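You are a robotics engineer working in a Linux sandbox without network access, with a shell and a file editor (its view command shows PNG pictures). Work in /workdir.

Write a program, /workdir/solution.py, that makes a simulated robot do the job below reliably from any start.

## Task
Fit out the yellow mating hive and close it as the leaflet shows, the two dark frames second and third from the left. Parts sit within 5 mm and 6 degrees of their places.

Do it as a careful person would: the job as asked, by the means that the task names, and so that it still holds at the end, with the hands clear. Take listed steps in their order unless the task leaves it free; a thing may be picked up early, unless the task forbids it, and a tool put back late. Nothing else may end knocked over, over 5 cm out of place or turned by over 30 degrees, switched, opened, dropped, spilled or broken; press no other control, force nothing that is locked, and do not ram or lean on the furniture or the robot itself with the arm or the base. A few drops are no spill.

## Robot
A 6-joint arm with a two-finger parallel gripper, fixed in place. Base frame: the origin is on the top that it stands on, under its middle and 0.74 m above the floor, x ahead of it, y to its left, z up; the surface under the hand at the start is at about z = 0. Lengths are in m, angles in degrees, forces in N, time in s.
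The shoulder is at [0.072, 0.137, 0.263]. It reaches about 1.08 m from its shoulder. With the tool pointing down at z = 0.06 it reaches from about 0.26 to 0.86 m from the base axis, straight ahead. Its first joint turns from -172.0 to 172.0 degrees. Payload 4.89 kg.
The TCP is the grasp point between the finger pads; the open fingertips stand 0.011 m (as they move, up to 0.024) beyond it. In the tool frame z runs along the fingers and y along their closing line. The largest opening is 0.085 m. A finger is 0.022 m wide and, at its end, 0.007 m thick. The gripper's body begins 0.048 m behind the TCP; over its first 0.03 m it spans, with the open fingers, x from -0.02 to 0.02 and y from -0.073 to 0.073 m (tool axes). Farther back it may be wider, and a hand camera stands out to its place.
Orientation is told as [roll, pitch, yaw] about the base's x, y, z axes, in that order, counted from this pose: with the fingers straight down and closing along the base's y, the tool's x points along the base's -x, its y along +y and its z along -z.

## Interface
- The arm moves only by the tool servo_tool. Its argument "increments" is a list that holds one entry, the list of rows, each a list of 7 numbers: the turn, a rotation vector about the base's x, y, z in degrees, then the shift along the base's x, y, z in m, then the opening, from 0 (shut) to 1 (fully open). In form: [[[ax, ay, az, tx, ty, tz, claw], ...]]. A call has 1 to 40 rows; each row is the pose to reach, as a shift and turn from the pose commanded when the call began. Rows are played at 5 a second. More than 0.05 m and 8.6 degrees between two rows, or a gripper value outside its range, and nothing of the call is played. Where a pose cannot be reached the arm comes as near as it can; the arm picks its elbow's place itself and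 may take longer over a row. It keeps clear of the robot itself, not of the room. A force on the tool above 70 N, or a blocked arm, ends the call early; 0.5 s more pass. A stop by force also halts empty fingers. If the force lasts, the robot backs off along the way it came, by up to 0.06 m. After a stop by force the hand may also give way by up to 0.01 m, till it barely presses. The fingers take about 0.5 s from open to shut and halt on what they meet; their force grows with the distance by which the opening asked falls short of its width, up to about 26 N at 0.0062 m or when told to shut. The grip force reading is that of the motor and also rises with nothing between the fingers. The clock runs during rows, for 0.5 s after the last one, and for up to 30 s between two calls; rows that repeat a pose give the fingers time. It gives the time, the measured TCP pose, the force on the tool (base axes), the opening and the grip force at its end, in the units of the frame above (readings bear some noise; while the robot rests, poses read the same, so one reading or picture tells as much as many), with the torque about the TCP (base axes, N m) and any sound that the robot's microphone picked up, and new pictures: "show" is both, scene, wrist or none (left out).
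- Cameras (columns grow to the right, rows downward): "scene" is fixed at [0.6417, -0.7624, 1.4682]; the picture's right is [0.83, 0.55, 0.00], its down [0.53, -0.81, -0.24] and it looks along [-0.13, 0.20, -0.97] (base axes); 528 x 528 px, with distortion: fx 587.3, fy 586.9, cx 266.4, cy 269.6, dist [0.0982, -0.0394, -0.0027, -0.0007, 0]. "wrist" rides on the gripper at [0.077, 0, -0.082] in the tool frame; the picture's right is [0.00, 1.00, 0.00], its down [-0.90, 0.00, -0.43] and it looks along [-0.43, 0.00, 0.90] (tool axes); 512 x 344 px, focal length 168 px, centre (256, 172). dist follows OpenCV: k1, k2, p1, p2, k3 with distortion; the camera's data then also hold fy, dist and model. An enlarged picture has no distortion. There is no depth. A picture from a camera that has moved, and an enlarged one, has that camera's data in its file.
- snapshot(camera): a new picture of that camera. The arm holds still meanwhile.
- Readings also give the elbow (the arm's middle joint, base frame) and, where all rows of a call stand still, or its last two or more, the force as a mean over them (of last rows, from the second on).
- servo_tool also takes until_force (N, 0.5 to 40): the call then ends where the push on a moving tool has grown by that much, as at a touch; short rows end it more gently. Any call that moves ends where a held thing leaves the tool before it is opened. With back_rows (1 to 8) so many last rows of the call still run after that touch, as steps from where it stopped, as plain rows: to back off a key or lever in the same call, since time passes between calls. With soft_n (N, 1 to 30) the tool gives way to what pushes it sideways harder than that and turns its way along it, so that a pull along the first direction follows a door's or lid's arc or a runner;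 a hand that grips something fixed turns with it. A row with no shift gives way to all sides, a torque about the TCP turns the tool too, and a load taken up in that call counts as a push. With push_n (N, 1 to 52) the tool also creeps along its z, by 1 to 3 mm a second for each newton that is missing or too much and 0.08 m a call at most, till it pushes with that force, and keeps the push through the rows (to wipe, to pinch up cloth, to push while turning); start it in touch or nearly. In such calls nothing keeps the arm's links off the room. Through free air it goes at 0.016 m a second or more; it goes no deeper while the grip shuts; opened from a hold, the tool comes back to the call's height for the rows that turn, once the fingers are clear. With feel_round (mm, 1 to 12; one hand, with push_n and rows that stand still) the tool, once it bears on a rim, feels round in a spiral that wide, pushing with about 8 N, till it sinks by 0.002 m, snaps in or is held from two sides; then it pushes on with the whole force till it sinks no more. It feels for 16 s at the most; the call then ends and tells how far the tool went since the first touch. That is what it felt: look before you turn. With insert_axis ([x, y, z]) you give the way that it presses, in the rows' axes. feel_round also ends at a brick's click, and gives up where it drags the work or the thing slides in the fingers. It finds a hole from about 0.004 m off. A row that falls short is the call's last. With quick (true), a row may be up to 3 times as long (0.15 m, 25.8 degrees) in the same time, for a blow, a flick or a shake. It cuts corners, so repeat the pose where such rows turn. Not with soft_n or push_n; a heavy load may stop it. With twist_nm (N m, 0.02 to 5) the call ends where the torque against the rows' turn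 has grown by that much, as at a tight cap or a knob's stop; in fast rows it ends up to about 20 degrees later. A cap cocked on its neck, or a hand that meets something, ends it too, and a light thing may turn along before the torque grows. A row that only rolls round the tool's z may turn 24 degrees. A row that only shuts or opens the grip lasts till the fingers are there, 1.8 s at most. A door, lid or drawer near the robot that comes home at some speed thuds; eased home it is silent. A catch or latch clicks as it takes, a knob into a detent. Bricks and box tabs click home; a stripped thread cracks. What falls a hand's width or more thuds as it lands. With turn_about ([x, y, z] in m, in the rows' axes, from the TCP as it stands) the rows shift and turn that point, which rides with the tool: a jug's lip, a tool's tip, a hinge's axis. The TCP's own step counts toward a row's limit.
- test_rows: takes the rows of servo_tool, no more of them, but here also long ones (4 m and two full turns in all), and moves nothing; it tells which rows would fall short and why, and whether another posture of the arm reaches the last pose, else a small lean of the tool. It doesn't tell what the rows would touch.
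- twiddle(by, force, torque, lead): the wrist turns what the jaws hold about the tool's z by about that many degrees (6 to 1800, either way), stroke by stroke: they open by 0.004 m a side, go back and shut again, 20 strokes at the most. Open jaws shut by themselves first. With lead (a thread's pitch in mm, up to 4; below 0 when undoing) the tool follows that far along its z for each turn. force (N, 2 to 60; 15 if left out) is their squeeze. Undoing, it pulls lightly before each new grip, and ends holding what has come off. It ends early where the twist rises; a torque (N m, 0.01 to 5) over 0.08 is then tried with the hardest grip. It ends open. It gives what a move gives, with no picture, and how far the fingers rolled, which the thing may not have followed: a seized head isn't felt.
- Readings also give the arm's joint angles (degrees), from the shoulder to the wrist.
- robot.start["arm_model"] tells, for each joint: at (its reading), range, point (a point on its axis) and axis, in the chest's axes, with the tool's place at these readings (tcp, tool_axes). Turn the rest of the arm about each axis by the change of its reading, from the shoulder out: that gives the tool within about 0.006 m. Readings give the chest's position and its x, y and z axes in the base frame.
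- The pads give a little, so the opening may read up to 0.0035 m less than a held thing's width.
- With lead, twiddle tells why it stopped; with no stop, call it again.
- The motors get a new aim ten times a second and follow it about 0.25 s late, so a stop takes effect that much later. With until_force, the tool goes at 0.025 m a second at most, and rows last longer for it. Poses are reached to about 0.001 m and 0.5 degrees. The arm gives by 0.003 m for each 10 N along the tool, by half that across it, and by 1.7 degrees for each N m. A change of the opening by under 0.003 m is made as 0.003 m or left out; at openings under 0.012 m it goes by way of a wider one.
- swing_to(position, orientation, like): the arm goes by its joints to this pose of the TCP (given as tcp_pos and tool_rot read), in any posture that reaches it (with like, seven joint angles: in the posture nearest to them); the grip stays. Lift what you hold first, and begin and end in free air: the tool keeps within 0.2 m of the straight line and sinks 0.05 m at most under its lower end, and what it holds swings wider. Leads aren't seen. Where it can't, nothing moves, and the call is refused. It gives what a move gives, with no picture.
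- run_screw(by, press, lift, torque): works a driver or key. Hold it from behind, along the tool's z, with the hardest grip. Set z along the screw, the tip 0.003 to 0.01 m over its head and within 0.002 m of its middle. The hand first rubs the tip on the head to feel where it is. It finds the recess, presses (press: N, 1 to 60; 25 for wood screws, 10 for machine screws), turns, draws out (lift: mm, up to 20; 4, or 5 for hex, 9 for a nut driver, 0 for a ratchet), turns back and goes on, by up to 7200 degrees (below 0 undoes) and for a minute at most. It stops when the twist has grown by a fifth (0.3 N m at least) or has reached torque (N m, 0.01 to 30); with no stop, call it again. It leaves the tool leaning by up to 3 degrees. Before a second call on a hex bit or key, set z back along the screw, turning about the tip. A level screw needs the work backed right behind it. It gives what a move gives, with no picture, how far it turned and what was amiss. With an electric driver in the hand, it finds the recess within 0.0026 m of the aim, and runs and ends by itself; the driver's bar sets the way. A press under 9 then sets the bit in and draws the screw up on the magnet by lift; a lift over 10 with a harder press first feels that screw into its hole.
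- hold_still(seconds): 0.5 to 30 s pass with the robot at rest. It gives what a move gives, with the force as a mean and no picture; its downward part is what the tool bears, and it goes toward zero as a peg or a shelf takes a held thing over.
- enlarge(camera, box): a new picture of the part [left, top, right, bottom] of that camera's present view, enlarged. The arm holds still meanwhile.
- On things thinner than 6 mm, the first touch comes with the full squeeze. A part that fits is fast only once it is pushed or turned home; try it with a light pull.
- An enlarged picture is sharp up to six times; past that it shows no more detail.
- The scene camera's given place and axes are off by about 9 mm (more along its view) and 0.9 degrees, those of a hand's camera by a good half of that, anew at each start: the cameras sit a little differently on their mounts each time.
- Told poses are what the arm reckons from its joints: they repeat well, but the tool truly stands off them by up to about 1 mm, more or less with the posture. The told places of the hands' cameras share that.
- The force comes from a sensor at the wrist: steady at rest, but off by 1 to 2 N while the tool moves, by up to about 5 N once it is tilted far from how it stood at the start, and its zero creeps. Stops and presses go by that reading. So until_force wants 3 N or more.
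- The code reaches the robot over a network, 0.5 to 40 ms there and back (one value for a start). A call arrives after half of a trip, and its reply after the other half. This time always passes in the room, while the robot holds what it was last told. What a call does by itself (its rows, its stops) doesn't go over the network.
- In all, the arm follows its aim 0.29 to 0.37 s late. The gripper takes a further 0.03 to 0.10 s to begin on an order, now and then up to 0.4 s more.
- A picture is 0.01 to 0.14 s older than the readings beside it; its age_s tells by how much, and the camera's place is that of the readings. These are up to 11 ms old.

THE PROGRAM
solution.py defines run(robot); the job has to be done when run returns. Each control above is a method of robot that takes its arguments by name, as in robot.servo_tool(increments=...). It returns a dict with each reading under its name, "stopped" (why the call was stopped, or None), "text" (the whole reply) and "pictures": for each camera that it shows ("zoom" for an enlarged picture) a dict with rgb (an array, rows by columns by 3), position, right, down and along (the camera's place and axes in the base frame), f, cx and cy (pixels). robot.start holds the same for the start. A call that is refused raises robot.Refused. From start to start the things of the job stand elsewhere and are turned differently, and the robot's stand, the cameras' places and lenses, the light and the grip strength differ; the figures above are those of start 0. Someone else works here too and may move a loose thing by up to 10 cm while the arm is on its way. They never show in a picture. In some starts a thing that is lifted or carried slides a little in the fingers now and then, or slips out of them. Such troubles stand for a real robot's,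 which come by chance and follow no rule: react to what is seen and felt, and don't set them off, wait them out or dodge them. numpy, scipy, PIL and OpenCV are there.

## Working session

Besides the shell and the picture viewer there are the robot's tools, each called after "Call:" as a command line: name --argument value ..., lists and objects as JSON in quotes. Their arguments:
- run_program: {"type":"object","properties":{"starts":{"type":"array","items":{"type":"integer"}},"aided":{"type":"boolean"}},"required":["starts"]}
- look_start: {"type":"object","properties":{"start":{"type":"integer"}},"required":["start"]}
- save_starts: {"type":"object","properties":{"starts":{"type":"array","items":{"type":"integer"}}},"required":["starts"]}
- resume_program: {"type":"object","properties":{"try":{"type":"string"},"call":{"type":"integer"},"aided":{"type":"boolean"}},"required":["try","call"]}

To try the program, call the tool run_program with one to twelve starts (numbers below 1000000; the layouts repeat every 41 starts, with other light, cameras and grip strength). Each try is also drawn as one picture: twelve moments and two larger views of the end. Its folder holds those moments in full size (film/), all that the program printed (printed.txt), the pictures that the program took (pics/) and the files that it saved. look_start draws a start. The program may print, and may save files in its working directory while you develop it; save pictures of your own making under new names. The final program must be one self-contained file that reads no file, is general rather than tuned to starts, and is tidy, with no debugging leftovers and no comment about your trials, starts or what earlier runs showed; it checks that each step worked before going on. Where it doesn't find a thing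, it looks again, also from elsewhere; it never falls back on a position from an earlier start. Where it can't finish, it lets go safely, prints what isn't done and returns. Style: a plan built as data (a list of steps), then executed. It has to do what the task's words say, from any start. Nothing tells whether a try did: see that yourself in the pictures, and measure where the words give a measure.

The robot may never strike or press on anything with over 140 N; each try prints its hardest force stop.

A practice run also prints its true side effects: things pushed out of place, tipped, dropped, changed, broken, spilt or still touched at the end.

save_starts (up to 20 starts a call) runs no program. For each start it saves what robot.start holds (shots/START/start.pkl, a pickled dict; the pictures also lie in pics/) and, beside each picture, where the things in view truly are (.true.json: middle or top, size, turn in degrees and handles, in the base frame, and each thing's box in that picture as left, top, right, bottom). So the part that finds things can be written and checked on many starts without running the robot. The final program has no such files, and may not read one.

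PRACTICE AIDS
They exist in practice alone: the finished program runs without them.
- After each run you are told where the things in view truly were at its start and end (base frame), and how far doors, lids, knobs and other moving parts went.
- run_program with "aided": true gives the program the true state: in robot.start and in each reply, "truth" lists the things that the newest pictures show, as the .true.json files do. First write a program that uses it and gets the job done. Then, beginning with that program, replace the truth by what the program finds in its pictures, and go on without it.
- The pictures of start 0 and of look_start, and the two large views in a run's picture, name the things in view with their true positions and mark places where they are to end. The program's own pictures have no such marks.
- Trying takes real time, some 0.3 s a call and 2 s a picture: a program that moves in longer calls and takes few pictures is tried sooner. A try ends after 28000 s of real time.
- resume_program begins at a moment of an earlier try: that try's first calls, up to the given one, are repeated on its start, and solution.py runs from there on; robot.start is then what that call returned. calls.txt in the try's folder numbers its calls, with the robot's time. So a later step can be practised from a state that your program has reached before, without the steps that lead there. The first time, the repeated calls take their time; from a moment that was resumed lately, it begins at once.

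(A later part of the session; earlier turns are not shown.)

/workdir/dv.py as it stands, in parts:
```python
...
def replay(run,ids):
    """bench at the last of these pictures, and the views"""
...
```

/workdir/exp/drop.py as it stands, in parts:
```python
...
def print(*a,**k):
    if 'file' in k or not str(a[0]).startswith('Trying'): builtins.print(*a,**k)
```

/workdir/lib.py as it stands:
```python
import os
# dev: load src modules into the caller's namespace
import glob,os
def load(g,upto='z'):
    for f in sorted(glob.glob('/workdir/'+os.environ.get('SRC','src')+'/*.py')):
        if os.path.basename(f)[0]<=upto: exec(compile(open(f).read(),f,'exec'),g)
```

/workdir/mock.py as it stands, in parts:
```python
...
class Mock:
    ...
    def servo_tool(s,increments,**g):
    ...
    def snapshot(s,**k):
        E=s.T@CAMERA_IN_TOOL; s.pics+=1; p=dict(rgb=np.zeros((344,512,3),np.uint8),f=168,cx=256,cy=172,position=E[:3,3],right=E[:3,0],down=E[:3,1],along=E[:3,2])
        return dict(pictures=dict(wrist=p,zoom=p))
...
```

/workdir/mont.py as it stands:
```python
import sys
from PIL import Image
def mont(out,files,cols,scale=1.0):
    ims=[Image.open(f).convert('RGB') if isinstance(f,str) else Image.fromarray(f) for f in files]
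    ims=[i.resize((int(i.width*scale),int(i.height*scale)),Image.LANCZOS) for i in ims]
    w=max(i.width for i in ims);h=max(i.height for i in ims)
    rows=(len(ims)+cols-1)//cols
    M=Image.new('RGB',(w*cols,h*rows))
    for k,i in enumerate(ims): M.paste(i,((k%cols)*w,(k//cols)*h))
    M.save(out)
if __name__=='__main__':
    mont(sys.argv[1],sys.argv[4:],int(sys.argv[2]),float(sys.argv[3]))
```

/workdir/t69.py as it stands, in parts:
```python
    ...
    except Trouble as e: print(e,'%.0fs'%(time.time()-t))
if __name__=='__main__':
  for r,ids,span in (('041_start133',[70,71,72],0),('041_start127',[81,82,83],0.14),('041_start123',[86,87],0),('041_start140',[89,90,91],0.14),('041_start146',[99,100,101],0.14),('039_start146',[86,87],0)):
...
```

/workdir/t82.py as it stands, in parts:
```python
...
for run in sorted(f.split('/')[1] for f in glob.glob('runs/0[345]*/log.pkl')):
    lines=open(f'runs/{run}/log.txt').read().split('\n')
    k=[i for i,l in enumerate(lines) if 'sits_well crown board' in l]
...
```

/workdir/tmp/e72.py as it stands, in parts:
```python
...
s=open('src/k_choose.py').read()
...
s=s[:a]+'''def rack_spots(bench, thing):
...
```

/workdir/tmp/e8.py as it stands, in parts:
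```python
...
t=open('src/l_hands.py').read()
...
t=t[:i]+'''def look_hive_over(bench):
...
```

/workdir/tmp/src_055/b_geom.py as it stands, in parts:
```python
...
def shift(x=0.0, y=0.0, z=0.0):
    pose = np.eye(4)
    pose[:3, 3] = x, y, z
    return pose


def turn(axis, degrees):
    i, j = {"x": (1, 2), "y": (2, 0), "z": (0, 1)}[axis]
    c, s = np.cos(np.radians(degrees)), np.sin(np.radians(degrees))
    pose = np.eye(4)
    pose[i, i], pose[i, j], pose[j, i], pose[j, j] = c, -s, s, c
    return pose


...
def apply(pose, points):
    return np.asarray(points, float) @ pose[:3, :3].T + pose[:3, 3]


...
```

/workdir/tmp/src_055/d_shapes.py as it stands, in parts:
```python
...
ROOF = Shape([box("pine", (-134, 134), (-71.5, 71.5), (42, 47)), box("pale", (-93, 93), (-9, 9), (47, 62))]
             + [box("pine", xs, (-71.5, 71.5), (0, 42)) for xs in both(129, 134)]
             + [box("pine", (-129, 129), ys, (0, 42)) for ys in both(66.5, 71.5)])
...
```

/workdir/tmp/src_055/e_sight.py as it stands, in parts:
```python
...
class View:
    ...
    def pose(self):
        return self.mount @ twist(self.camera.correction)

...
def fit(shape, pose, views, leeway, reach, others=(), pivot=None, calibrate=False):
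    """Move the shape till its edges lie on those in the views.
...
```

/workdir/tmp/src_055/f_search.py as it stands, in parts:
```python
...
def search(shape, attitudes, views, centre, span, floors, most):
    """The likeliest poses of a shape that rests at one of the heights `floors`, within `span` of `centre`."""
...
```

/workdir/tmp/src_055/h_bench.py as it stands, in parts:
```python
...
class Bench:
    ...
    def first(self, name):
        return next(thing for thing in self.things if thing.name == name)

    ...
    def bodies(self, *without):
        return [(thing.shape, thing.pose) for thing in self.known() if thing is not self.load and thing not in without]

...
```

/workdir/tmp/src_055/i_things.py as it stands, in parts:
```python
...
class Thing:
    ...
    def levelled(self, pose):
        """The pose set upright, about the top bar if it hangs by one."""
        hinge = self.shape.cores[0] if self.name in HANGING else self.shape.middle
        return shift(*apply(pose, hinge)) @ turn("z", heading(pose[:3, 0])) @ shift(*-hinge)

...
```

```bash
cd /workdir && python - <<'E'
import glob,pickle,numpy as np
for f in sorted(glob.glob('runs/*/log.pkl')):
    try: L=pickle.load(open(f,'rb'))[0]
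    except Exception as e: continue
    if not isinstance(L,list) or not L or not isinstance(L[0],dict) or 'state' not in L[0]: continue
    seq=[]
    for l in L:
        T={k:v[0] for k,v in l['truth'].items() if v}
        c=T.get('cork'); r=T.get('roof'); h=T.get('hive')
        if c and h and c['centre'][2]>0.12 and c['centre'][2]<0.135:
            on=r is not None and abs(r['centre'][2]-0.131)<0.004 and np.hypot(*(np.array(r['centre'])-c['centre'])[:2])<0.12 and c['n']>=r['n']-30
            seq.append((on,np.array([*c['centre'],c['yaw']/1000,c['tilt']/1000,*h['centre'][:2]]),r,c))
    a=[s for s in seq if not s[0]]; b=[s for s in seq if s[0] and s[3]['n']>a[-1][3]['n']] if a else []
    if a and b: print(f[5:-8],np.round((b[-1][1]-a[-1][1])*1000).astype(int),a[-1][3]['foot_top_z'],b[-1][2]['centre'][2],b[-1][2].get('foot_top_z'))
E
```

```text
020_start1 [0 0 0 0 0 0 0] [0.114, 0.135] 0.131 [0.1, 0.162]
020_start3 [0 1 0 0 0 0 0] [0.114, 0.135] 0.131 [0.1, 0.162]
021_start10 [0 0 0 0 0 0 0] [0.114, 0.135] 0.131 [0.1, 0.162]
021_start11 [0 0 0 0 0 0 0] [0.114, 0.135] 0.131 [0.1, 0.162]
021_start4 [0 0 0 0 0 0 0] [0.114, 0.135] 0.131 [0.1, 0.162]
021_start6 [0 0 0 0 0 0 0] [0.114, 0.135] 0.131 [0.1, 0.162]
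021_start7 [0 0 0 0 0 0 0] [0.114, 0.135] 0.131 [0.1, 0.162]
021_start9 [0 0 0 0 0 0 0] [0.114, 0.135] 0.131 [0.1, 0.162]
023_start17 [0 0 0 0 0 0 0] [0.114, 0.135] 0.131 [0.1, 0.162]
023_start18 [0 0 0 0 0 0 0] [0.114, 0.135] 0.131 [0.1, 0.162]
023_start20 [0 0 0 0 0 0 0] [0.114, 0.135] 0.131 [0.1, 0.162]
023_start21 [0 0 0 0 0 0 0] [0.114, 0.135] 0.131 [0.1, 0.162]
023_start22 [0 0 0 0 0 0 0] [0.114, 0.135] 0.131 [0.1, 0.162]
028_start0 [0 0 0 0 0 0 0] [0.114, 0.135] 0.131 [0.1, 0.162]
028_start23 [0 0 0 0 0 0 0] [0.114, 0.135] 0.131 [0.1, 0.162]
028_start25 [0 0 0 0 0 0 0] [0.114, 0.135] 0.131 [0.1, 0.162]
028_start5 [0 0 0 0 0 0 0] [0.114, 0.135] 0.131 [0.1, 0.162]
028_start8 [0 0 0 0 0 0 0] [0.114, 0.135] 0.131 [0.1, 0.162]
031_start24 [0 0 0 0 0 0 0] [0.114, 0.135] 0.131 [0.1, 0.162]
031_start54 [0 0 0 0 0 0 0] [0.114, 0.135] 0.131 [0.1, 0.162]
031_start55 [0 0 0 0 0 0 0] [0.114, 0.135] 0.131 [0.1, 0.162]
031_start56 [0 0 0 0 0 0 0] [0.114, 0.135] 0.131 [0.1, 0.162]
035_start1 [0 0 0 0 0 0 0] [0.114, 0.135] 0.131 [0.1, 0.162]
035_start2 [0 0 0 0 0 0 0] [0.114, 0.135] 0.131 [0.1, 0.162]
035_start26 [0 0 0 0 0 0 0] [0.114, 0.135] 0.131 [0.1, 0.162]
035_start3 [0 0 0 0 0 0 0] [0.114, 0.135] 0.131 [0.1, 0.162]
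035_start53 [0 0 0 0 0 0 0] [0.114, 0.135] 0.131 [0.1, 0.162]
035_start57 [0 0 0 0 0 0 0] [0.114, 0.135] 0.131 [0.1, 0.162]
035_start60 [0 0 0 0 0 0 0] [0.114, 0.135] 0.131 [0.1, 0.162]
035_start61 [0 0 0 0 0 0 0] [0.114, 0.135] 0.131 [0.1, 0.162]
036_start92 [0 0 0 0 0 0 0] [0.114, 0.135] 0.131 [0.1, 0.162]
037_start86 [0 0 0 0 0 0 0] [0.114, 0.135] 0.131 [0.1, 0.162]
037_start88 [0 0 0 0 0 0 0] [0.114, 0.135] 0.131 [0.1, 0.162]
037_start89 [0 0 0 0 0 0 0] [0.114, 0.135] 0.131 [0.1, 0.162]
037_start91 [0 0 0 0 0 0 0] [0.114, 0.135] 0.131 [0.1, 0.162]
037_start93 [0 0 0 0 0 0 0] [0.114, 0.135] 0.131 [0.1, 0.162]
037_start99 [0 0 0 0 0 0 0] [0.114, 0.135] 0.131 [0.1, 0.162]
038_start100 [0 0 0 0 0 0 0] [0.114, 0.135] 0.131 [0.1, 0.162]
038_start103 [0 0 0 0 0 0 0] [0.114, 0.135] 0.131 [0.1, 0.162]
038_start104 [0 0 0 0 0 0 0] [0.114, 0.135] 0.131 [0.1, 0.162]
038_start87 [0 0 0 0 0 0 0] [0.114, 0.135] 0.131 [0.1, 0.162]
038_start90 [0 0 0 0 0 0 0] [0.114, 0.135] 0.131 [0.1, 0.162]
038_start93 [0 0 0 0 0 0 0] [0.114, 0.135] 0.131 [0.1, 0.162]
039_start123 [0 0 0 0 0 0 0] [0.114, 0.135] 0.131 [0.1, 0.162]
039_start136 [0 0 0 0 0 0 0] [0.114, 0.135] 0.131 [0.1, 0.162]
039_start137 [0 0 0 0 0 0 0] [0.114, 0.135] 0.131 [0.1, 0.162]
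039_start138 [0 0 0 0 0 0 0] [0.114, 0.135] 0.131 [0.1, 0.162]
039_start147 [0 0 0 0 0 0 0] [0.114, 0.135] 0.131 [0.1, 0.162]
054_start94 [0 0 0 0 0 0 0] [0.114, 0.135] 0.131 [0.1, 0.162]
```

```bash
cd /workdir && cat > solution.py <<'E'
import numpy as np
def run(robot):
    state=dict(p=np.array(robot.start["tcp_pos"]),claw=0.0,r=robot.start,T=None)
    def move(goal,speed,**k):
        d=np.array(goal)-state['p']; n=int(np.linalg.norm(d)/(speed*0.2))+(3 if speed>0.03 else 1)
        pc=np.minimum(np.minimum(np.arange(1,n+1),np.arange(n,0,-1)),3 if speed>0.03 else 1); s=np.cumsum(pc)/pc.sum()
        rows=[[0,0,0,*(d*x),state['claw']] for x in [*s,1.0]]
        r=robot.servo_tool(increments=[np.array(rows).tolist()],**k); state['p']=np.array(r['tcp_pos']); state['r']=r
        return r['stopped']
    def tell(tag):
        r=robot.snapshot(camera="wrist"); T={t['name']:t for t in r.get('truth',[])}; R=T['hive roof']
        print(tag,np.round(state['p'],4),state['r']['ft_force'],state['r']['torque'],R['centre'],R['foot_top_z'],R['tilt'],bool(state['r']['stopped']))
    ex=np.array([np.cos(np.radians(42)),np.sin(np.radians(42)),0]); peg=np.array([0.786,0.290,0])
    move(state['p']+[0,0,0.02],0.05); move(peg+[0,0,0.243],0.1)
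    for off in (0,50,80,90,96,102,108):
        c=peg-ex*off/1000
        move(c+[0,0,0.14],0.06)
        s=move(c+[0,0,0.115],0.01,until_force=3) or move(c+[0,0,0.083],0.0045,until_force=3)
        tell(f'off {off}'); move(state['p']*[1,1,0]+[0,0,0.14],0.04)
E
```

```text
(no output)
```

Call:
resume_program --try "056_start9641" --call 346 --aided true

```text
start 9641: the program ran to its end; ended at 949 s after 32 calls; force stops 0; side effects: nuc roof is still touched; picture: runs/066_start9641/film.png
truly, at the start (base frame, m): mating hive body middle [0.57, 0.033, 0.059], turned 42.0 degrees; pale wax frame middle [0.249, -0.29, 0.06], turned 48.0 degrees; dark comb frame middle [0.369, -0.156, 0.06], turned 48.0 degrees; dark comb frame middle [0.279, -0.256, 0.06], turned 48.0 degrees; pale wax frame middle [0.339, -0.19, 0.06], turned 48.0 degrees; pale wax frame middle [0.399, -0.123, 0.06], turned 48.0 degrees; bee candy block middle [0.786, 0.166, 0.053], turned 76.0 degrees; bee candy block middle [0.848, 0.285, 0.053], turned -16.0 degrees; entrance slide middle [0.875, 0.239, 0.025], turned -102.0 degrees; hive feeder middle [0.707, 0.163, 0.056], turned 45.0 degrees; queen excluder middle [0.309, -0.223, 0.057], turned 48.0 degrees; crown board middle [0.824, 0.029, 0.019], turned 52.0 degrees; queen cage middle [0.759, 0.104, 0.037], turned -31.0 degrees; feed hole cork middle [0.731, 0.314, 0.011], turned -104.0 degrees; hive roof middle [0.43, -0.382, 0.038], turned 43.0 degrees; frame board middle [0.39, -0.267, 0.049], turned 48.0 degrees
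truly, at the end (base frame, m): mating hive body middle [0.544, 0.008, 0.059], turned 42.0 degrees; pale wax frame middle [0.552, 0.04, 0.068], turned 42.0 degrees; entrance slide middle [0.558, -0.059, 0.039], turned 42.0 degrees; crown board middle [0.532, 0.023, 0.124], turned 42.0 degrees; queen cage middle [0.495, -0.011, 0.106], turned -55.0 degrees; feed hole cork middle [0.599, 0.083, 0.124], turned -94.0 degrees; hive roof middle [0.705, 0.217, 0.099], turned 42.0 degrees; feeder board middle [0.845, 0.181, 0.027], turned 45.0 degrees; mating hive leaflet middle [0.344, 0.315, 0.133], turned 39.0 degrees; washing basin middle [0.589, 0.613, 0.043], turned 45.0 degrees; blue t-shirt middle [0.588, 0.622, 0.037], its own corners (two of the hem, then the upper outer ends) [[0.63, 0.643, 0.005], [0.594, 0.601, 0.005], [0.531, 0.539, 0.005], [0.583, 0.691, 0.005]], the middle of its top edge [0.565, 0.603, 0.061], 19% lying open
off 0 [0.7856 0.2899 0.0881] [1.2, 1.2, -1.7] [-0.13, 0.15, 0.03] [0.785, 0.289, 0.047] [0.016, 0.078] 0 True
off 50 [0.7484 0.2564 0.0881] [1.2, 0.7, -1.6] [-0.08, 0.18, 0.03] [0.748, 0.256, 0.047] [0.016, 0.078] 0 True
off 80 [0.7274 0.2365 0.1395] [2.0, 1.8, -3.1] [0.04, 0.11, 0.1] [0.727, 0.236, 0.098] [0.067, 0.13] 0 True
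off 90 [0.7191 0.2297 0.1403] [1.7, 1.4, -2.9] [-0.03, 0.15, 0.06] [0.719, 0.229, 0.099] [0.068, 0.13] 0 True
off 96 [0.715  0.2255 0.1375] [1.4, 1.4, -2.8] [-0.05, 0.09, 0.05] [0.715, 0.225, 0.096] [0.065, 0.127] 0 True
off 102 [0.7107 0.2215 0.1405] [1.3, 1.1, -2.8] [0.0, 0.06, 0.04] [0.71, 0.221, 0.099] [0.068, 0.131] 0 True
off 108 [0.7061 0.2176 0.1387] [1.4, 2.0, -3.0] [-0.05, 0.04, 0.07] [0.706, 0.217, 0.098] [0.066, 0.129] 0 True
```

```bash
cd /workdir && cp tmp/solution_055.py solution.py && sed -n '110,221p' src/k_choose.py; cat src/m_leaflet.py; cat ed.py build.py; sed -n '60,200p' exp/log.py
```

```text
    for number, grip in enumerate(thing.kind.grips):
        start = joints_for(pose @ grip.pose) if points_down(pose, grip) else None
        for spot, goal in spots if start is not None else ():
            tool = goal @ grip.pose
            end = joints_for(tool) if points_down(goal, grip) else None
            if end is not None:
                cost = grip.cost + slant_cost(pose @ grip.pose) + slant_cost(tool) + np.abs(end - start).max() / 500
                cost += sum(angle_between(pose[:3, :3] @ grip.pose[:3, 2], way) < 6 for way in thing.tried_grips)
                options.append((cost + max(abs(start[5]), abs(end[5]), 140) / 30 - 140 / 30, number, spot))
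    best, picks = None, {}
    for cost, number, spot in sorted(options, key=lambda option: option[0]):
        grip = thing.kind.grips[number]
        if cost > limit:
            break
        if number not in picks:
            picks[number] = pick_cost(bench, room, thing.shape, pose, grip, rise)
        if cost + picks[number][0] < limit:
            placing, drop = place_cost(bench, room, grip, spot)
            if cost + picks[number][0] + placing < limit:
                best = Transfer(cost + picks[number][0] + placing, grip, picks[number][1], rise, spot, drop)
                limit = 0.8 * best.cost - 0.1
    return best


def ground_heights(bodies, points):
    """The height of what lies topmost at each of the points (x, y)."""
    sky = np.column_stack([points, np.ones(len(points))])
    depths = [shape.cast(apply(inverse(pose), sky), np.tile(-pose[2, :3], (len(sky), 1)))[0] for shape, pose in bodies]
    return np.maximum(0, 1 - np.min(depths, axis=0))


def free_spots(bench, thing, attitudes=UPRIGHT, count=4):
    """Places on the table or a board with room all round, the roomiest and handiest first."""
    bodies = bench.bodies(thing)
    table = Delaunay(np.vstack([apply(pose, shape.corners)[:, :2] for shape, pose in bodies]))
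    grid = np.mgrid[-0.2:1.1:0.02, -0.8:0.8:0.02].transpose(1, 2, 0)
    heights = ground_heights(bodies + FIXTURES, grid.reshape(-1, 2)).reshape(grid.shape[:2])
    heights[table.find_simplex(grid) < 0] = 1
    stances = [resting(thing.shape, attitude) for attitude in attitudes]
    footprint = max(np.linalg.norm(apply(stance, thing.shape.corners)[:, :2], axis=1).max() for stance in stances)
    flat = sum(0.02 * distance_transform_edt(np.abs(heights - level) < 0.004) for level in (0.0, 0.008))
    room = 0.02 * distance_transform_edt(heights < 0.012)
    score = np.where(flat > footprint + 0.015, np.minimum(room - footprint, 0.08), -1)
    score = score - 0.1 * np.abs(np.linalg.norm(grid - HUB[:2], axis=2) - 0.55)
    yaws = range(0, 360 // thing.kind.turns if attitudes is UPRIGHT else 360, 45)
    spots = []
    for _ in range(count):
        i, j = np.unravel_index(score.argmax(), score.shape)
        if score[i, j] > -0.5:
            spots += [Spot(None, shift(*grid[i, j], heights[i, j]) @ turn("z", yaw) @ stance, [(0, 0, 25)], 2)
                      for stance in stances for yaw in yaws]
        score[max(0, i - 4):i + 5, max(0, j - 4):j + 5] = -1
    return spots


def rack_spots(bench, thing):
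    """Places where a frame, held aslant by a lug, is let go just over the rack's rails, so that it swings upright."""
    rack = bench.first("frame rack")
    room, spots = Room(bench.bodies(thing, rack)), []
    for tilt, notch, side in itertools.product((36, 24), RACK_NOTCHES, (0, 180)):
        poses = (rack.pose @ at(notch, 0, RAIL_Z + 22, side) @ at(aside, 0, 0) @ turn("y", tilt)
                 @ shift(*-thing.shape.cores[0]) for aside in (0, 10, 20))
        clear = (pose for pose in poses if room.gap_to(thing.shape, pose) > 0.004)
        spots += [Spot(None, pose, [100 * pose[:3, 2]], 12) for pose in itertools.islice(clear, 1)]
    return spots


def rests(bench, thing):
    """Places to set a part down at, in order to take it with another grip."""
    if thing.name in HANGING:
        room = Room(bench.bodies(thing, bench.first("frame rack")))
        homes = [other.home @ shift(*other.shape.cores[0] - thing.shape.cores[0]) for other in bench.things
                 if other.name in HANGING and other.home is not None]
        return ([Spot(None, home, [(0, 0, 100)], 6) for home in homes if room.gap_to(thing.shape, home) > 0.004]
                + rack_spots(bench, thing))
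    if thing.shape is SLIDE:
        hooked_on_walls = [Spot(bench.hive, at(75, y, SPACER_Z - 34.3, yaw), [(0, away, 46), (0, 0, 12)])
                           for y, yaw, away in ((68.4, 0, 4), (-68.4, 180, -4), (46.1, 180, -4), (-46.1, 0, 4))]
        return hooked_on_walls + free_spots(bench, thing, thing.kind.lying[:1], 2)
    return free_spots(bench, thing)


def next_transfer(bench, thing, spot):
    """What to carry next, and how, to get the thing to the spot.

    That is the thing itself, straight there or by way of a rest; else what blocks it; else the thing to an open place.
    """
    best = best_transfer(bench, thing, thing.pose, [spot])
    cost = best.cost if best else 20
    for rest in rests(bench, thing) if cost > 7 else ():
        second = best_transfer(bench, thing, rest.goal, [spot], limit=min(10, cost - 2))
        first = second and best_transfer(bench, thing, thing.pose, [rest], limit=min(12, cost - second.cost - 1))
        if first:
            best, cost = first, first.cost + second.cost
            if cost < 9:
                break
    if best:
        return thing, best
    places = thing.middle, spot.goal[:3, 3]
    loose = [other for other in bench.loose() if other is not thing]
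    nearest = sorted(loose, key=lambda other: other.shape.distance(apply(inverse(other.pose), places)).min())[:3]
    for count, other in enumerate(nearest, 1):
        if best_transfer(bench, thing, thing.pose, [spot, *rests(bench, thing)[:8]], nearest[:count]):
            elsewhere = [rest for rest in rests(bench, other) if other.error(rest.goal)[0] > 0.04]
            aside = best_transfer(bench, other, other.pose, elsewhere)
            if aside:
                return other, aside
    for attitudes in (thing.kind.lying, (thing.pose,)):
        best = best_transfer(bench, thing, thing.pose, free_spots(bench, thing, attitudes, 2))
        if best:
            return thing, best
    raise Trouble(f"no way was found to take the {thing.name}")


# ---------------------------------------------------------------- the leaflet, which stands in the shoulder's sweep

def arm_space(bench):
    """Capsules that the shoulder and the upper arm fill, as the arm turns and reaches for the parts."""
    parts = [thing.middle - HUB for thing in bench.loose() + [bench.hive]]
    leftmost = max(heading(part) - np.degrees(np.arcsin(SIDE_STEP / np.hypot(*part[:2]))) for part in parts)
    return ([limbs([base, 0, 90, 90, 90, 0])[0] for base in range(-60, 31, 5)]
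            + [limbs([leftmost + 2, lift, 30, 90, 90, 0])[1] for lift in (50, 70)])


def arm_room(space, pose):
    """The clearance of a leaflet in this pose from that space."""
    corner = apply(pose, SHEET.wire[(SHEET.wire[:, 0] < 0) & (SHEET.wire[:, 2] > 0.18)])
    return min(capsule_gap(corner, *capsule) for capsule in space)


def roomier_stance(bench, space):
    """The nearest pose out of the arm's way that the leaflet can be carried to; failing that, the roomiest."""
    leaflet, room = bench.leaflet, Room(bench.bodies(bench.leaflet))
    least = min(0.005, room.gap_to(LEAFLET, leaflet.pose, table=False) - 0.001)

    def pose_at(x, y, yaw, share=1.0):
        return leaflet.pose @ shift(share * x, share * y) @ turn("z", share * yaw)

    def cost(option):
        return np.hypot(*option[:2]) + abs(option[2]) / 1000 - 15 * min(arm_room(space, pose_at(*option)), 0.012)

    options = itertools.product(np.arange(-0.01, 0.13, 0.005), np.arange(-0.03, 0.101, 0.01), range(-24, 9, 4))
    for option in sorted(options, key=cost):
        if all(room.gap_to(LEAFLET, shift(z=lift) @ pose_at(*option, share), table=False) > least - slack
               for share, lift, slack in ((1, 0, 0), (0.25, 0.01, 0.003), (0.5, 0.01, 0.003), (0.75, 0.01, 0.003))):
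            return pose_at(*option)
    return leaflet.pose


def carry_leaflet(bench, target):
    """Lift the leaflet a little by its top edge and stand it at the target."""
    arm, leaflet = bench.arm, bench.leaflet
    room = Room(bench.bodies(leaflet))
    usable = [grip for grip in leaflet.kind.grips
              if within_reach(bench, Room(bench.bodies()), backed_off(leaflet.pose @ grip.pose)[::4])
              and within_reach(bench, room, [target @ grip.pose, leaflet.pose @ grip.pose])]
    if not usable:
        raise Trouble("the leaflet is out of reach")
    tools = [leaflet.pose @ grip.pose for grip in usable]
    grip = usable[np.argmin([slant_cost(tool) + abs(joints_for(tool)[5]) / 300 for tool in tools])]
    arm.opening = 0.04
    go_to(bench, backed_off(leaflet.pose @ grip.pose)[-1])
    arm.move(leaflet.pose @ grip.pose, 0.022, until_force=TOUCH)
    arm.set_fingers(0)
    if holds(bench, grip.width):
        grip = grip._replace(pose=inverse(leaflet.pose) @ arm.pose)
        arm.move(shift(z=0.01) @ arm.pose, 0.02)
        arm.move(shift(z=0.01) @ target @ grip.pose, 0.02, until_force=TOUCH + 1)
        arm.move(shift(z=(target @ grip.pose - arm.pose)[2, 3]) @ arm.pose, 0.01)
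        leaflet.pose = arm.pose @ inverse(grip.pose)
    arm.set_fingers(0.04)
    back_away(bench)
    locate(bench, leaflet)


def ease_past(bench, *bases):
    """Turn the arm's base slowly to these angles, if the shoulder cannot keep clear of the leaflet on the way."""
    if not Room(bench.bodies()).lets_turn(bench.arm.joints[0], bases[0]):
        print("The shoulder has to ease past the leaflet.")
        bench.travel(upright(bench.arm.joints))
        for base in bases:
            bench.arm.swing(np.linspace(bench.arm.joints, [base, *bench.arm.joints[1:]], 60), 0.04)
        locate(bench, bench.leaflet)


def make_room(bench):
    """Stand the leaflet back as little as lets the arm pass."""
    leaflet = bench.leaflet
    if leaflet.pose is None:
        return
    bench.leaflet_home, space = leaflet.pose, arm_space(bench)
    ease_past(bench, 45)
    locate(bench, leaflet)
    for _ in range(3):
        present = arm_room(space, leaflet.pose)
        target = leaflet.pose if present > 0.005 else roomier_stance(bench, space)
        if arm_room(space, target) < present + 0.003:
            break
        carry_leaflet(bench, target)
    ease_past(bench, -60, 45)


def restore_leaflet(bench):
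    for _ in range(3):
        if bench.leaflet_home is None:
            return
        distance, angle = bench.leaflet.error(bench.leaflet_home)
        if distance < 0.025 and angle < 18:
            return
        locate(bench, bench.leaflet)
        carry_leaflet(bench, bench.leaflet_home)


def stand_clear(bench):
    bench.arm.opening = FULL_OPENING
    bench.travel(upright(bench.arm.joints))
def sub(f,a,b):
    f='/workdir/src/'+f+'.py' if '/' not in f else f
    t=open(f).read(); assert t.count(a)==1,(f,a,t.count(a)); open(f,'w').write(t.replace(a,b))
# build.py [tail.py ...]: src modules (+ dev tails) -> solution.py
import glob,sys
txt=''.join(open(f).read() for f in sorted(glob.glob('/workdir/src/*.py')))
for f in sys.argv[1:]: txt+='\n\n'+open(f).read()
open('/workdir/solution.py','w').write(txt); compile(txt,'solution.py','exec'); print(txt.count('\n'),'lines')
_Q=[]
_wrap('judge',lambda r,dt,*a,**k:_Q.append(r.quality))
_wrap('recognise',lambda r,dt,b,t,views,*a,**k:_log(' recognise',t.name,[v.id for v in views],r,'q',_f(_Q[:1]+sorted(_Q[1:])[::-1][:3],1,2),_f(t.middle,1e3,0) if t.pose is not None else None,_err(t),'%.0fs'%dt),lambda *a,**k:_Q.clear())
_F=[]
_wrap('fit',lambda r,dt,*a,**k:_F.append(r.quality))
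_wrap('study_load',lambda r,dt,b,views:_log(' load',b.load.name,[v.id for v in views],'q',_f(_F[:1]+sorted(_F[1:])[::-1][:1],1,2),'moved',_f(apply(b.load_pose,b.load.shape.middle)-apply(_D.lp,b.load.shape.middle),1e3),_f(rotation_between(_D.lp,b.load_pose)),_err(b.load,b.arm.pose@b.load_pose)),lambda b,v:(_F.clear(),setattr(_D,'lp',b.load_pose)))
_wrap('calibrate',lambda r,dt,b,*v:_log(' calibrate',_f(b.camera.correction[:3],1e3),_f(np.degrees(b.camera.correction[3:]),1,2),_err(b.hive)))
def _tr(r,dt,b,t,spot):
    c,tr=r; sl=lambda T:angle_between(T[:3,2],(0,0,-1))
    _log(' transfer',c.name,'to',tr.spot.base and tr.spot.base.name,'final' if tr.spot.way is spot.way else 'REST','cost %.1f lean %d,%d width %.1f open %.1f rise %d drop %d'%(tr.cost,sl(c.pose@tr.grip.pose),sl(tr.spot.goal@tr.grip.pose),tr.grip.width*1e3,tr.opening*1e3,tr.rise*1e3,tr.drop*1e3),'grip',_f(tr.grip.pose[:3,3],1e3),'%.0fs'%dt)
_wrap('next_transfer',_tr)
_wrap('take',None,lambda b,t,*a:setattr(_D,'last',t.name))
for _n in ('take','set_down','line_up','let_go','recover','locate','carry_leaflet','look_hive_over'):
    _wrap(_n,None,lambda b,*a,_n=_n,**k:_log(' >',_n,getattr(a[0],'name','') if a else ''))
_wrap('sits_well',lambda r,dt,b,t,tol:_log(' sits_well',t.name,r,'q',_f(_Q[-1:],1,2),'off',_f(t.error(t.spot.goal)[0],1e3),'%.1f'%t.error(t.spot.goal)[1],_err(t)))
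_ti=Trouble.__init__
Trouble.__init__=lambda s,*a:(_ti(s,*a),_log(' TROUBLE',*a) if 'does not stay' not in a[0] else None)[0]
def run(robot):
    _D.f=open('log.txt','w'); robot=_Robot(robot); first=0
    if _D.resume:
        S=_pk.loads(_D.resume); robot.start=dict(robot.start,pictures=dict(wrist=dict(rgb=np.zeros((344,512,3)),f=S['focal']))); _D.n=S['n']; first=S['step']
    b=_D.bench=Bench(robot)
    if _D.resume:
        for t,(n,p,s) in zip(b.things,S['things']): t.pose,t.seat=p,s
        for t,h in zip(b.things,S['homes']): t.home=h
        for i,st in zip(S['called'],[s for s in PLAN if s[1].__name__=='install']): b.things[i].spot=Spot(b.first(st[3]),*st[4:]); b.called.append(b.things[i])
        b.redraw_hive()
        b.camera.correction=S['corr']; b.camera.palette=make_palette(S['gains']); b.leaflet_home=S['home']; b.arm.opening=S['opening']
    def marked(i,st):
        def act(b,*a):
            if _D.stop is not None and i>=_D.stop and i<len(PLAN): raise Trouble('dev stop')
            _D.states.append(dict(_state(b),step=i)); _log('STEP',i,st[0]); globals()[st[1].__name__](b,*a)
        return (st[0],act,*st[2:])
    try:
        done=execute(b,[marked(i,s) for i,s in enumerate(PLAN)][first:])
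        if execute(b,[marked(i+len(PLAN),s) for i,s in enumerate(TIDY_UP)]) and done: print('ALL DONE')
    except Exception: print(_tb.format_exc()[-900:])
    finally:
        _pk.dump((_D.views,_D.states),open('log.pkl','wb')); print('calls',_D.n,'pics',len(_D.views),'robot s %.0f real s %.0f'%(_D.t,_tm.time()-_D.t0))
```

View /workdir/tmp/a1.png

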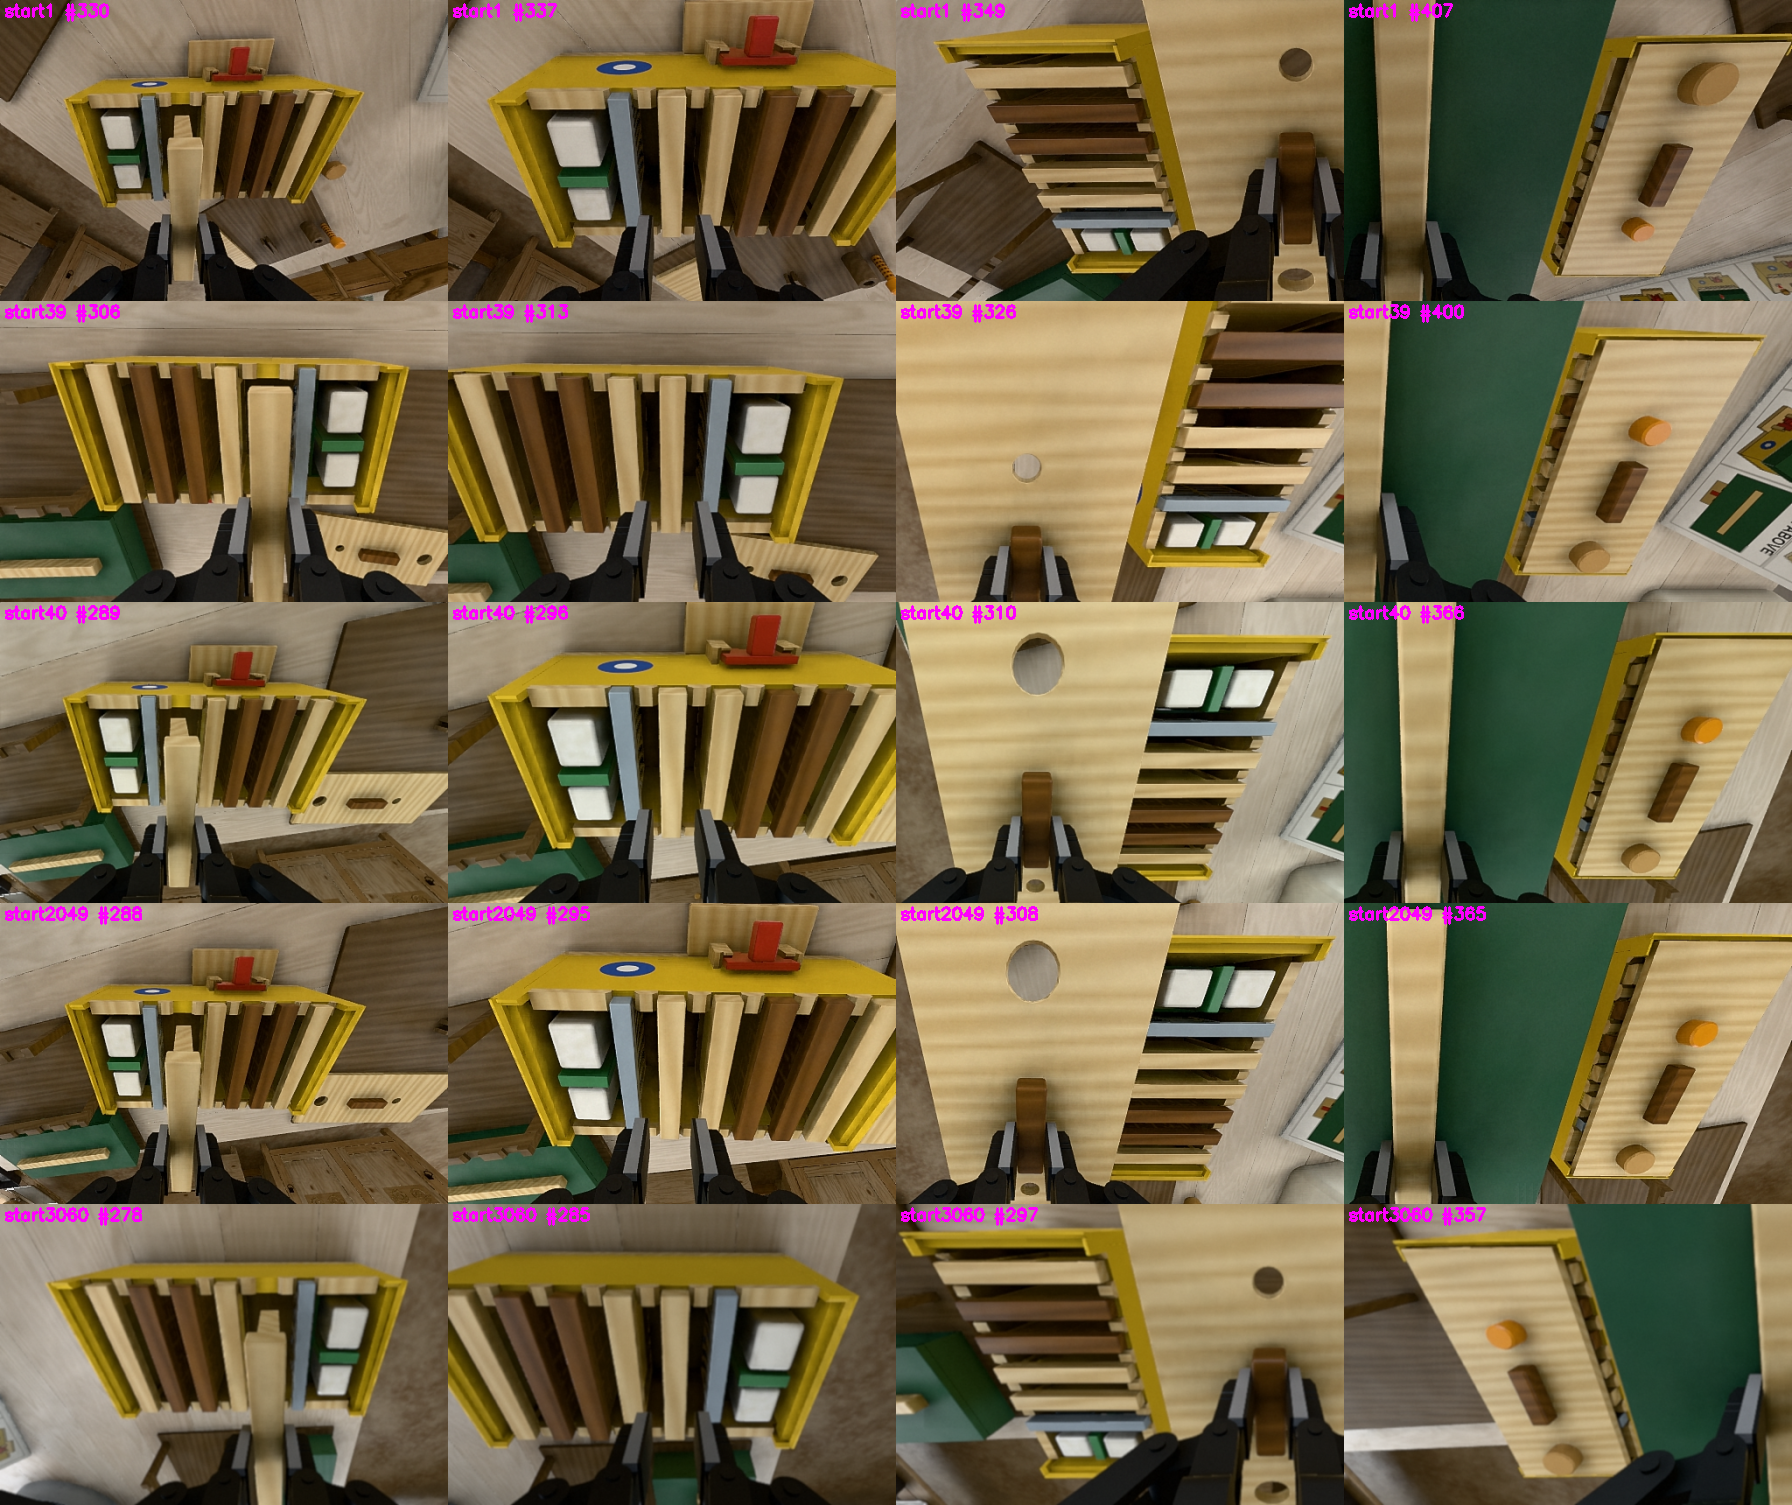

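View /workdir/tmp/a2.png

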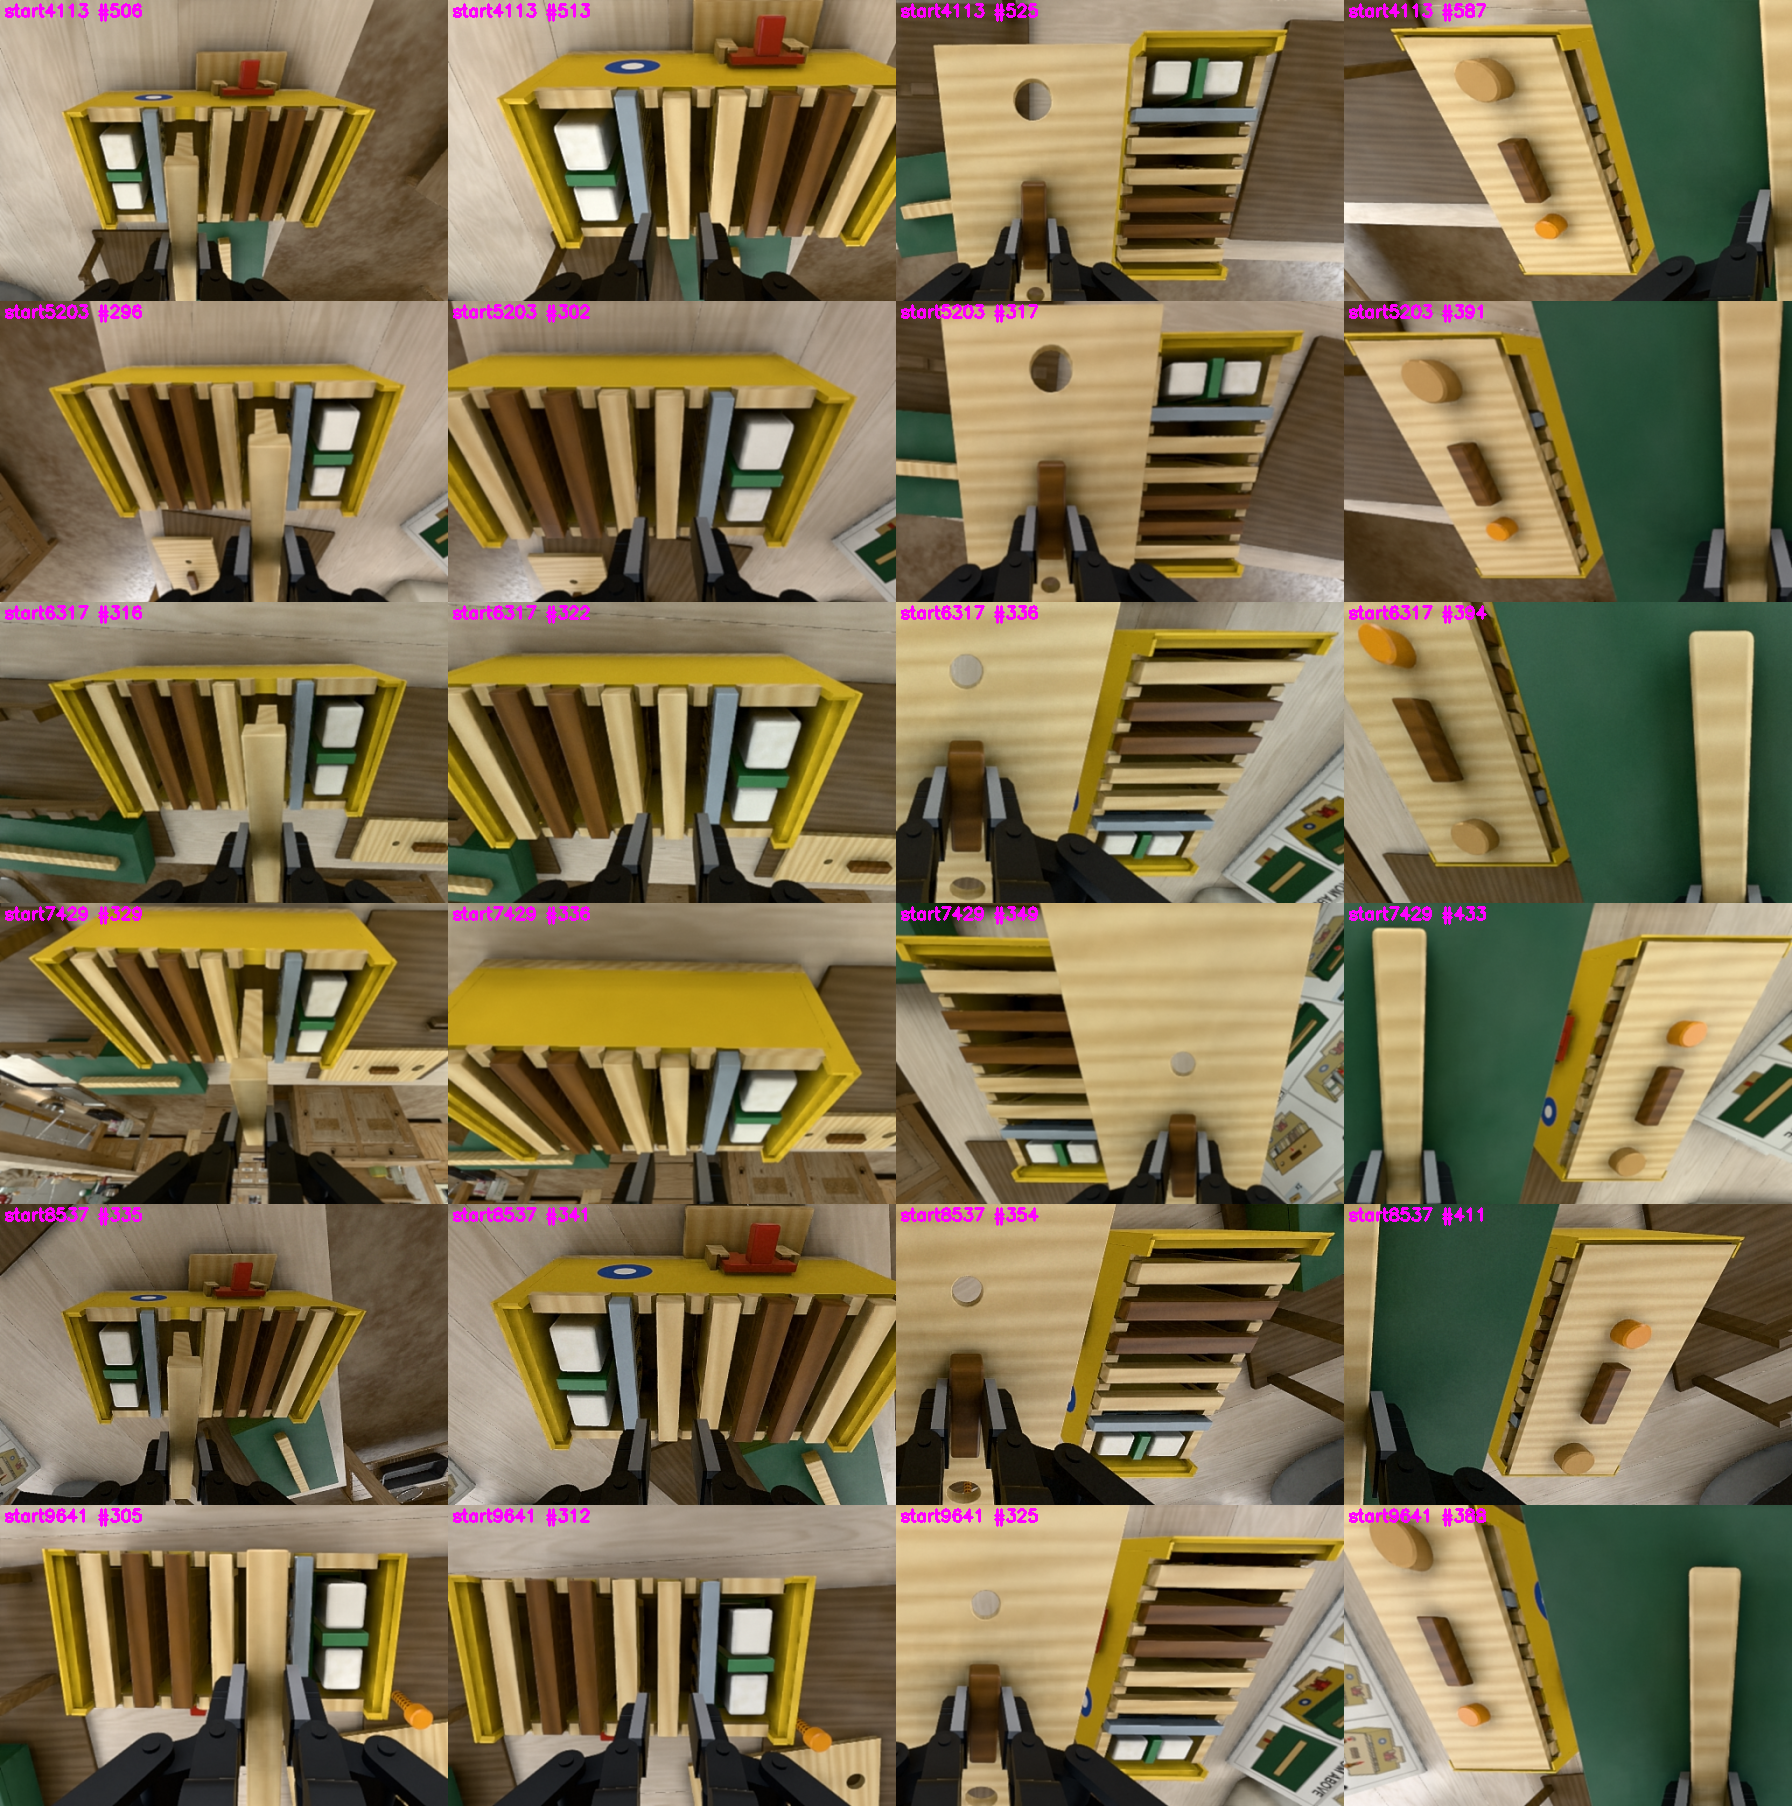

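```bash
cd /workdir && nproc && cat > tmp/roofm.py <<'E'
from dv import *
import re
from multiprocessing import Pool
def one(run):
    try: txt=open(f'runs/{run}/log.txt').read()
    except: return
    m=re.search(r'STEP \d+ put the roof on(.*?)> take',txt,re.S)
    if not m: return
    r=re.findall(r'recognise roof \[([\d, ]+)\] True',m.group(1))
    if not r: return
    ids=[int(x) for x in r[-1].split(',')]
    try: b,V=replay(run,ids+[ids[-1]+1])
    except Exception as e: return
    roof=b.first('roof'); out=[]
    t=V[-1].truth['roof'][0]
    for vs in (V[:-1],V):
        p=shift(z=t['foot_top_z'][0]-roof.pose[2,3])@roof.levelled(roof.pose)
        p[2,3]=t['foot_top_z'][0]
        for g in (p,shift(z=0.0023)@p@turn('y',-1.1)):
            q=fit(ROOF,g,vs,(3,3,3,1.5,1.5,3),0.003,b.bodies(roof)).pose
            out+=list((apply(q,[(-0.125,0,0.047),(0.125,0,0.047)])[:,2]-0.047-t['foot_top_z'][0])*1000)
    return run,len(ids),np.round(out,1)
if __name__=='__main__':
    runs=[f.split('/')[1] for f in sorted(glob.glob('runs/0[2-5]*/log.pkl'))]
    R=[r for r in Pool(4).map(one,runs) if r]
    for r in R: print(*r)
    A=np.array([r[2] for r in R]); print(A.mean(0),A.std(0),np.abs(A).max(0)); print('tilt',(A[:,1::2]-A[:,::2]).std(0),np.abs(A[:,1::2]-A[:,::2]).max(0))
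E
PYTHONPATH=. OMP_NUM_THREADS=1 python tmp/roofm.py
```

```text
2Traceback (most recent call last):
  File "/workdir/tmp/roofm.py", line 1, in <module>
    from dv import *
  File "/workdir/dv.py", line 2, in <module>
    import lib,pickle,glob,json,time,sys; lib.load(globals())
                                          ~~~~~~~~^^^^^^^^^^^
  File "/workdir/lib.py", line 6, in load
    if os.path.basename(f)[0]<=upto: exec(compile(open(f).read(),f,'exec'),g)
                                     ~~~~^^^^^^^^^^^^^^^^^^^^^^^^^^^^^^^^^^^^
  File "/workdir/src/a_head.py", line 14, in <module>
    import cv2
ModuleNotFoundError: No module named 'cv2'
```

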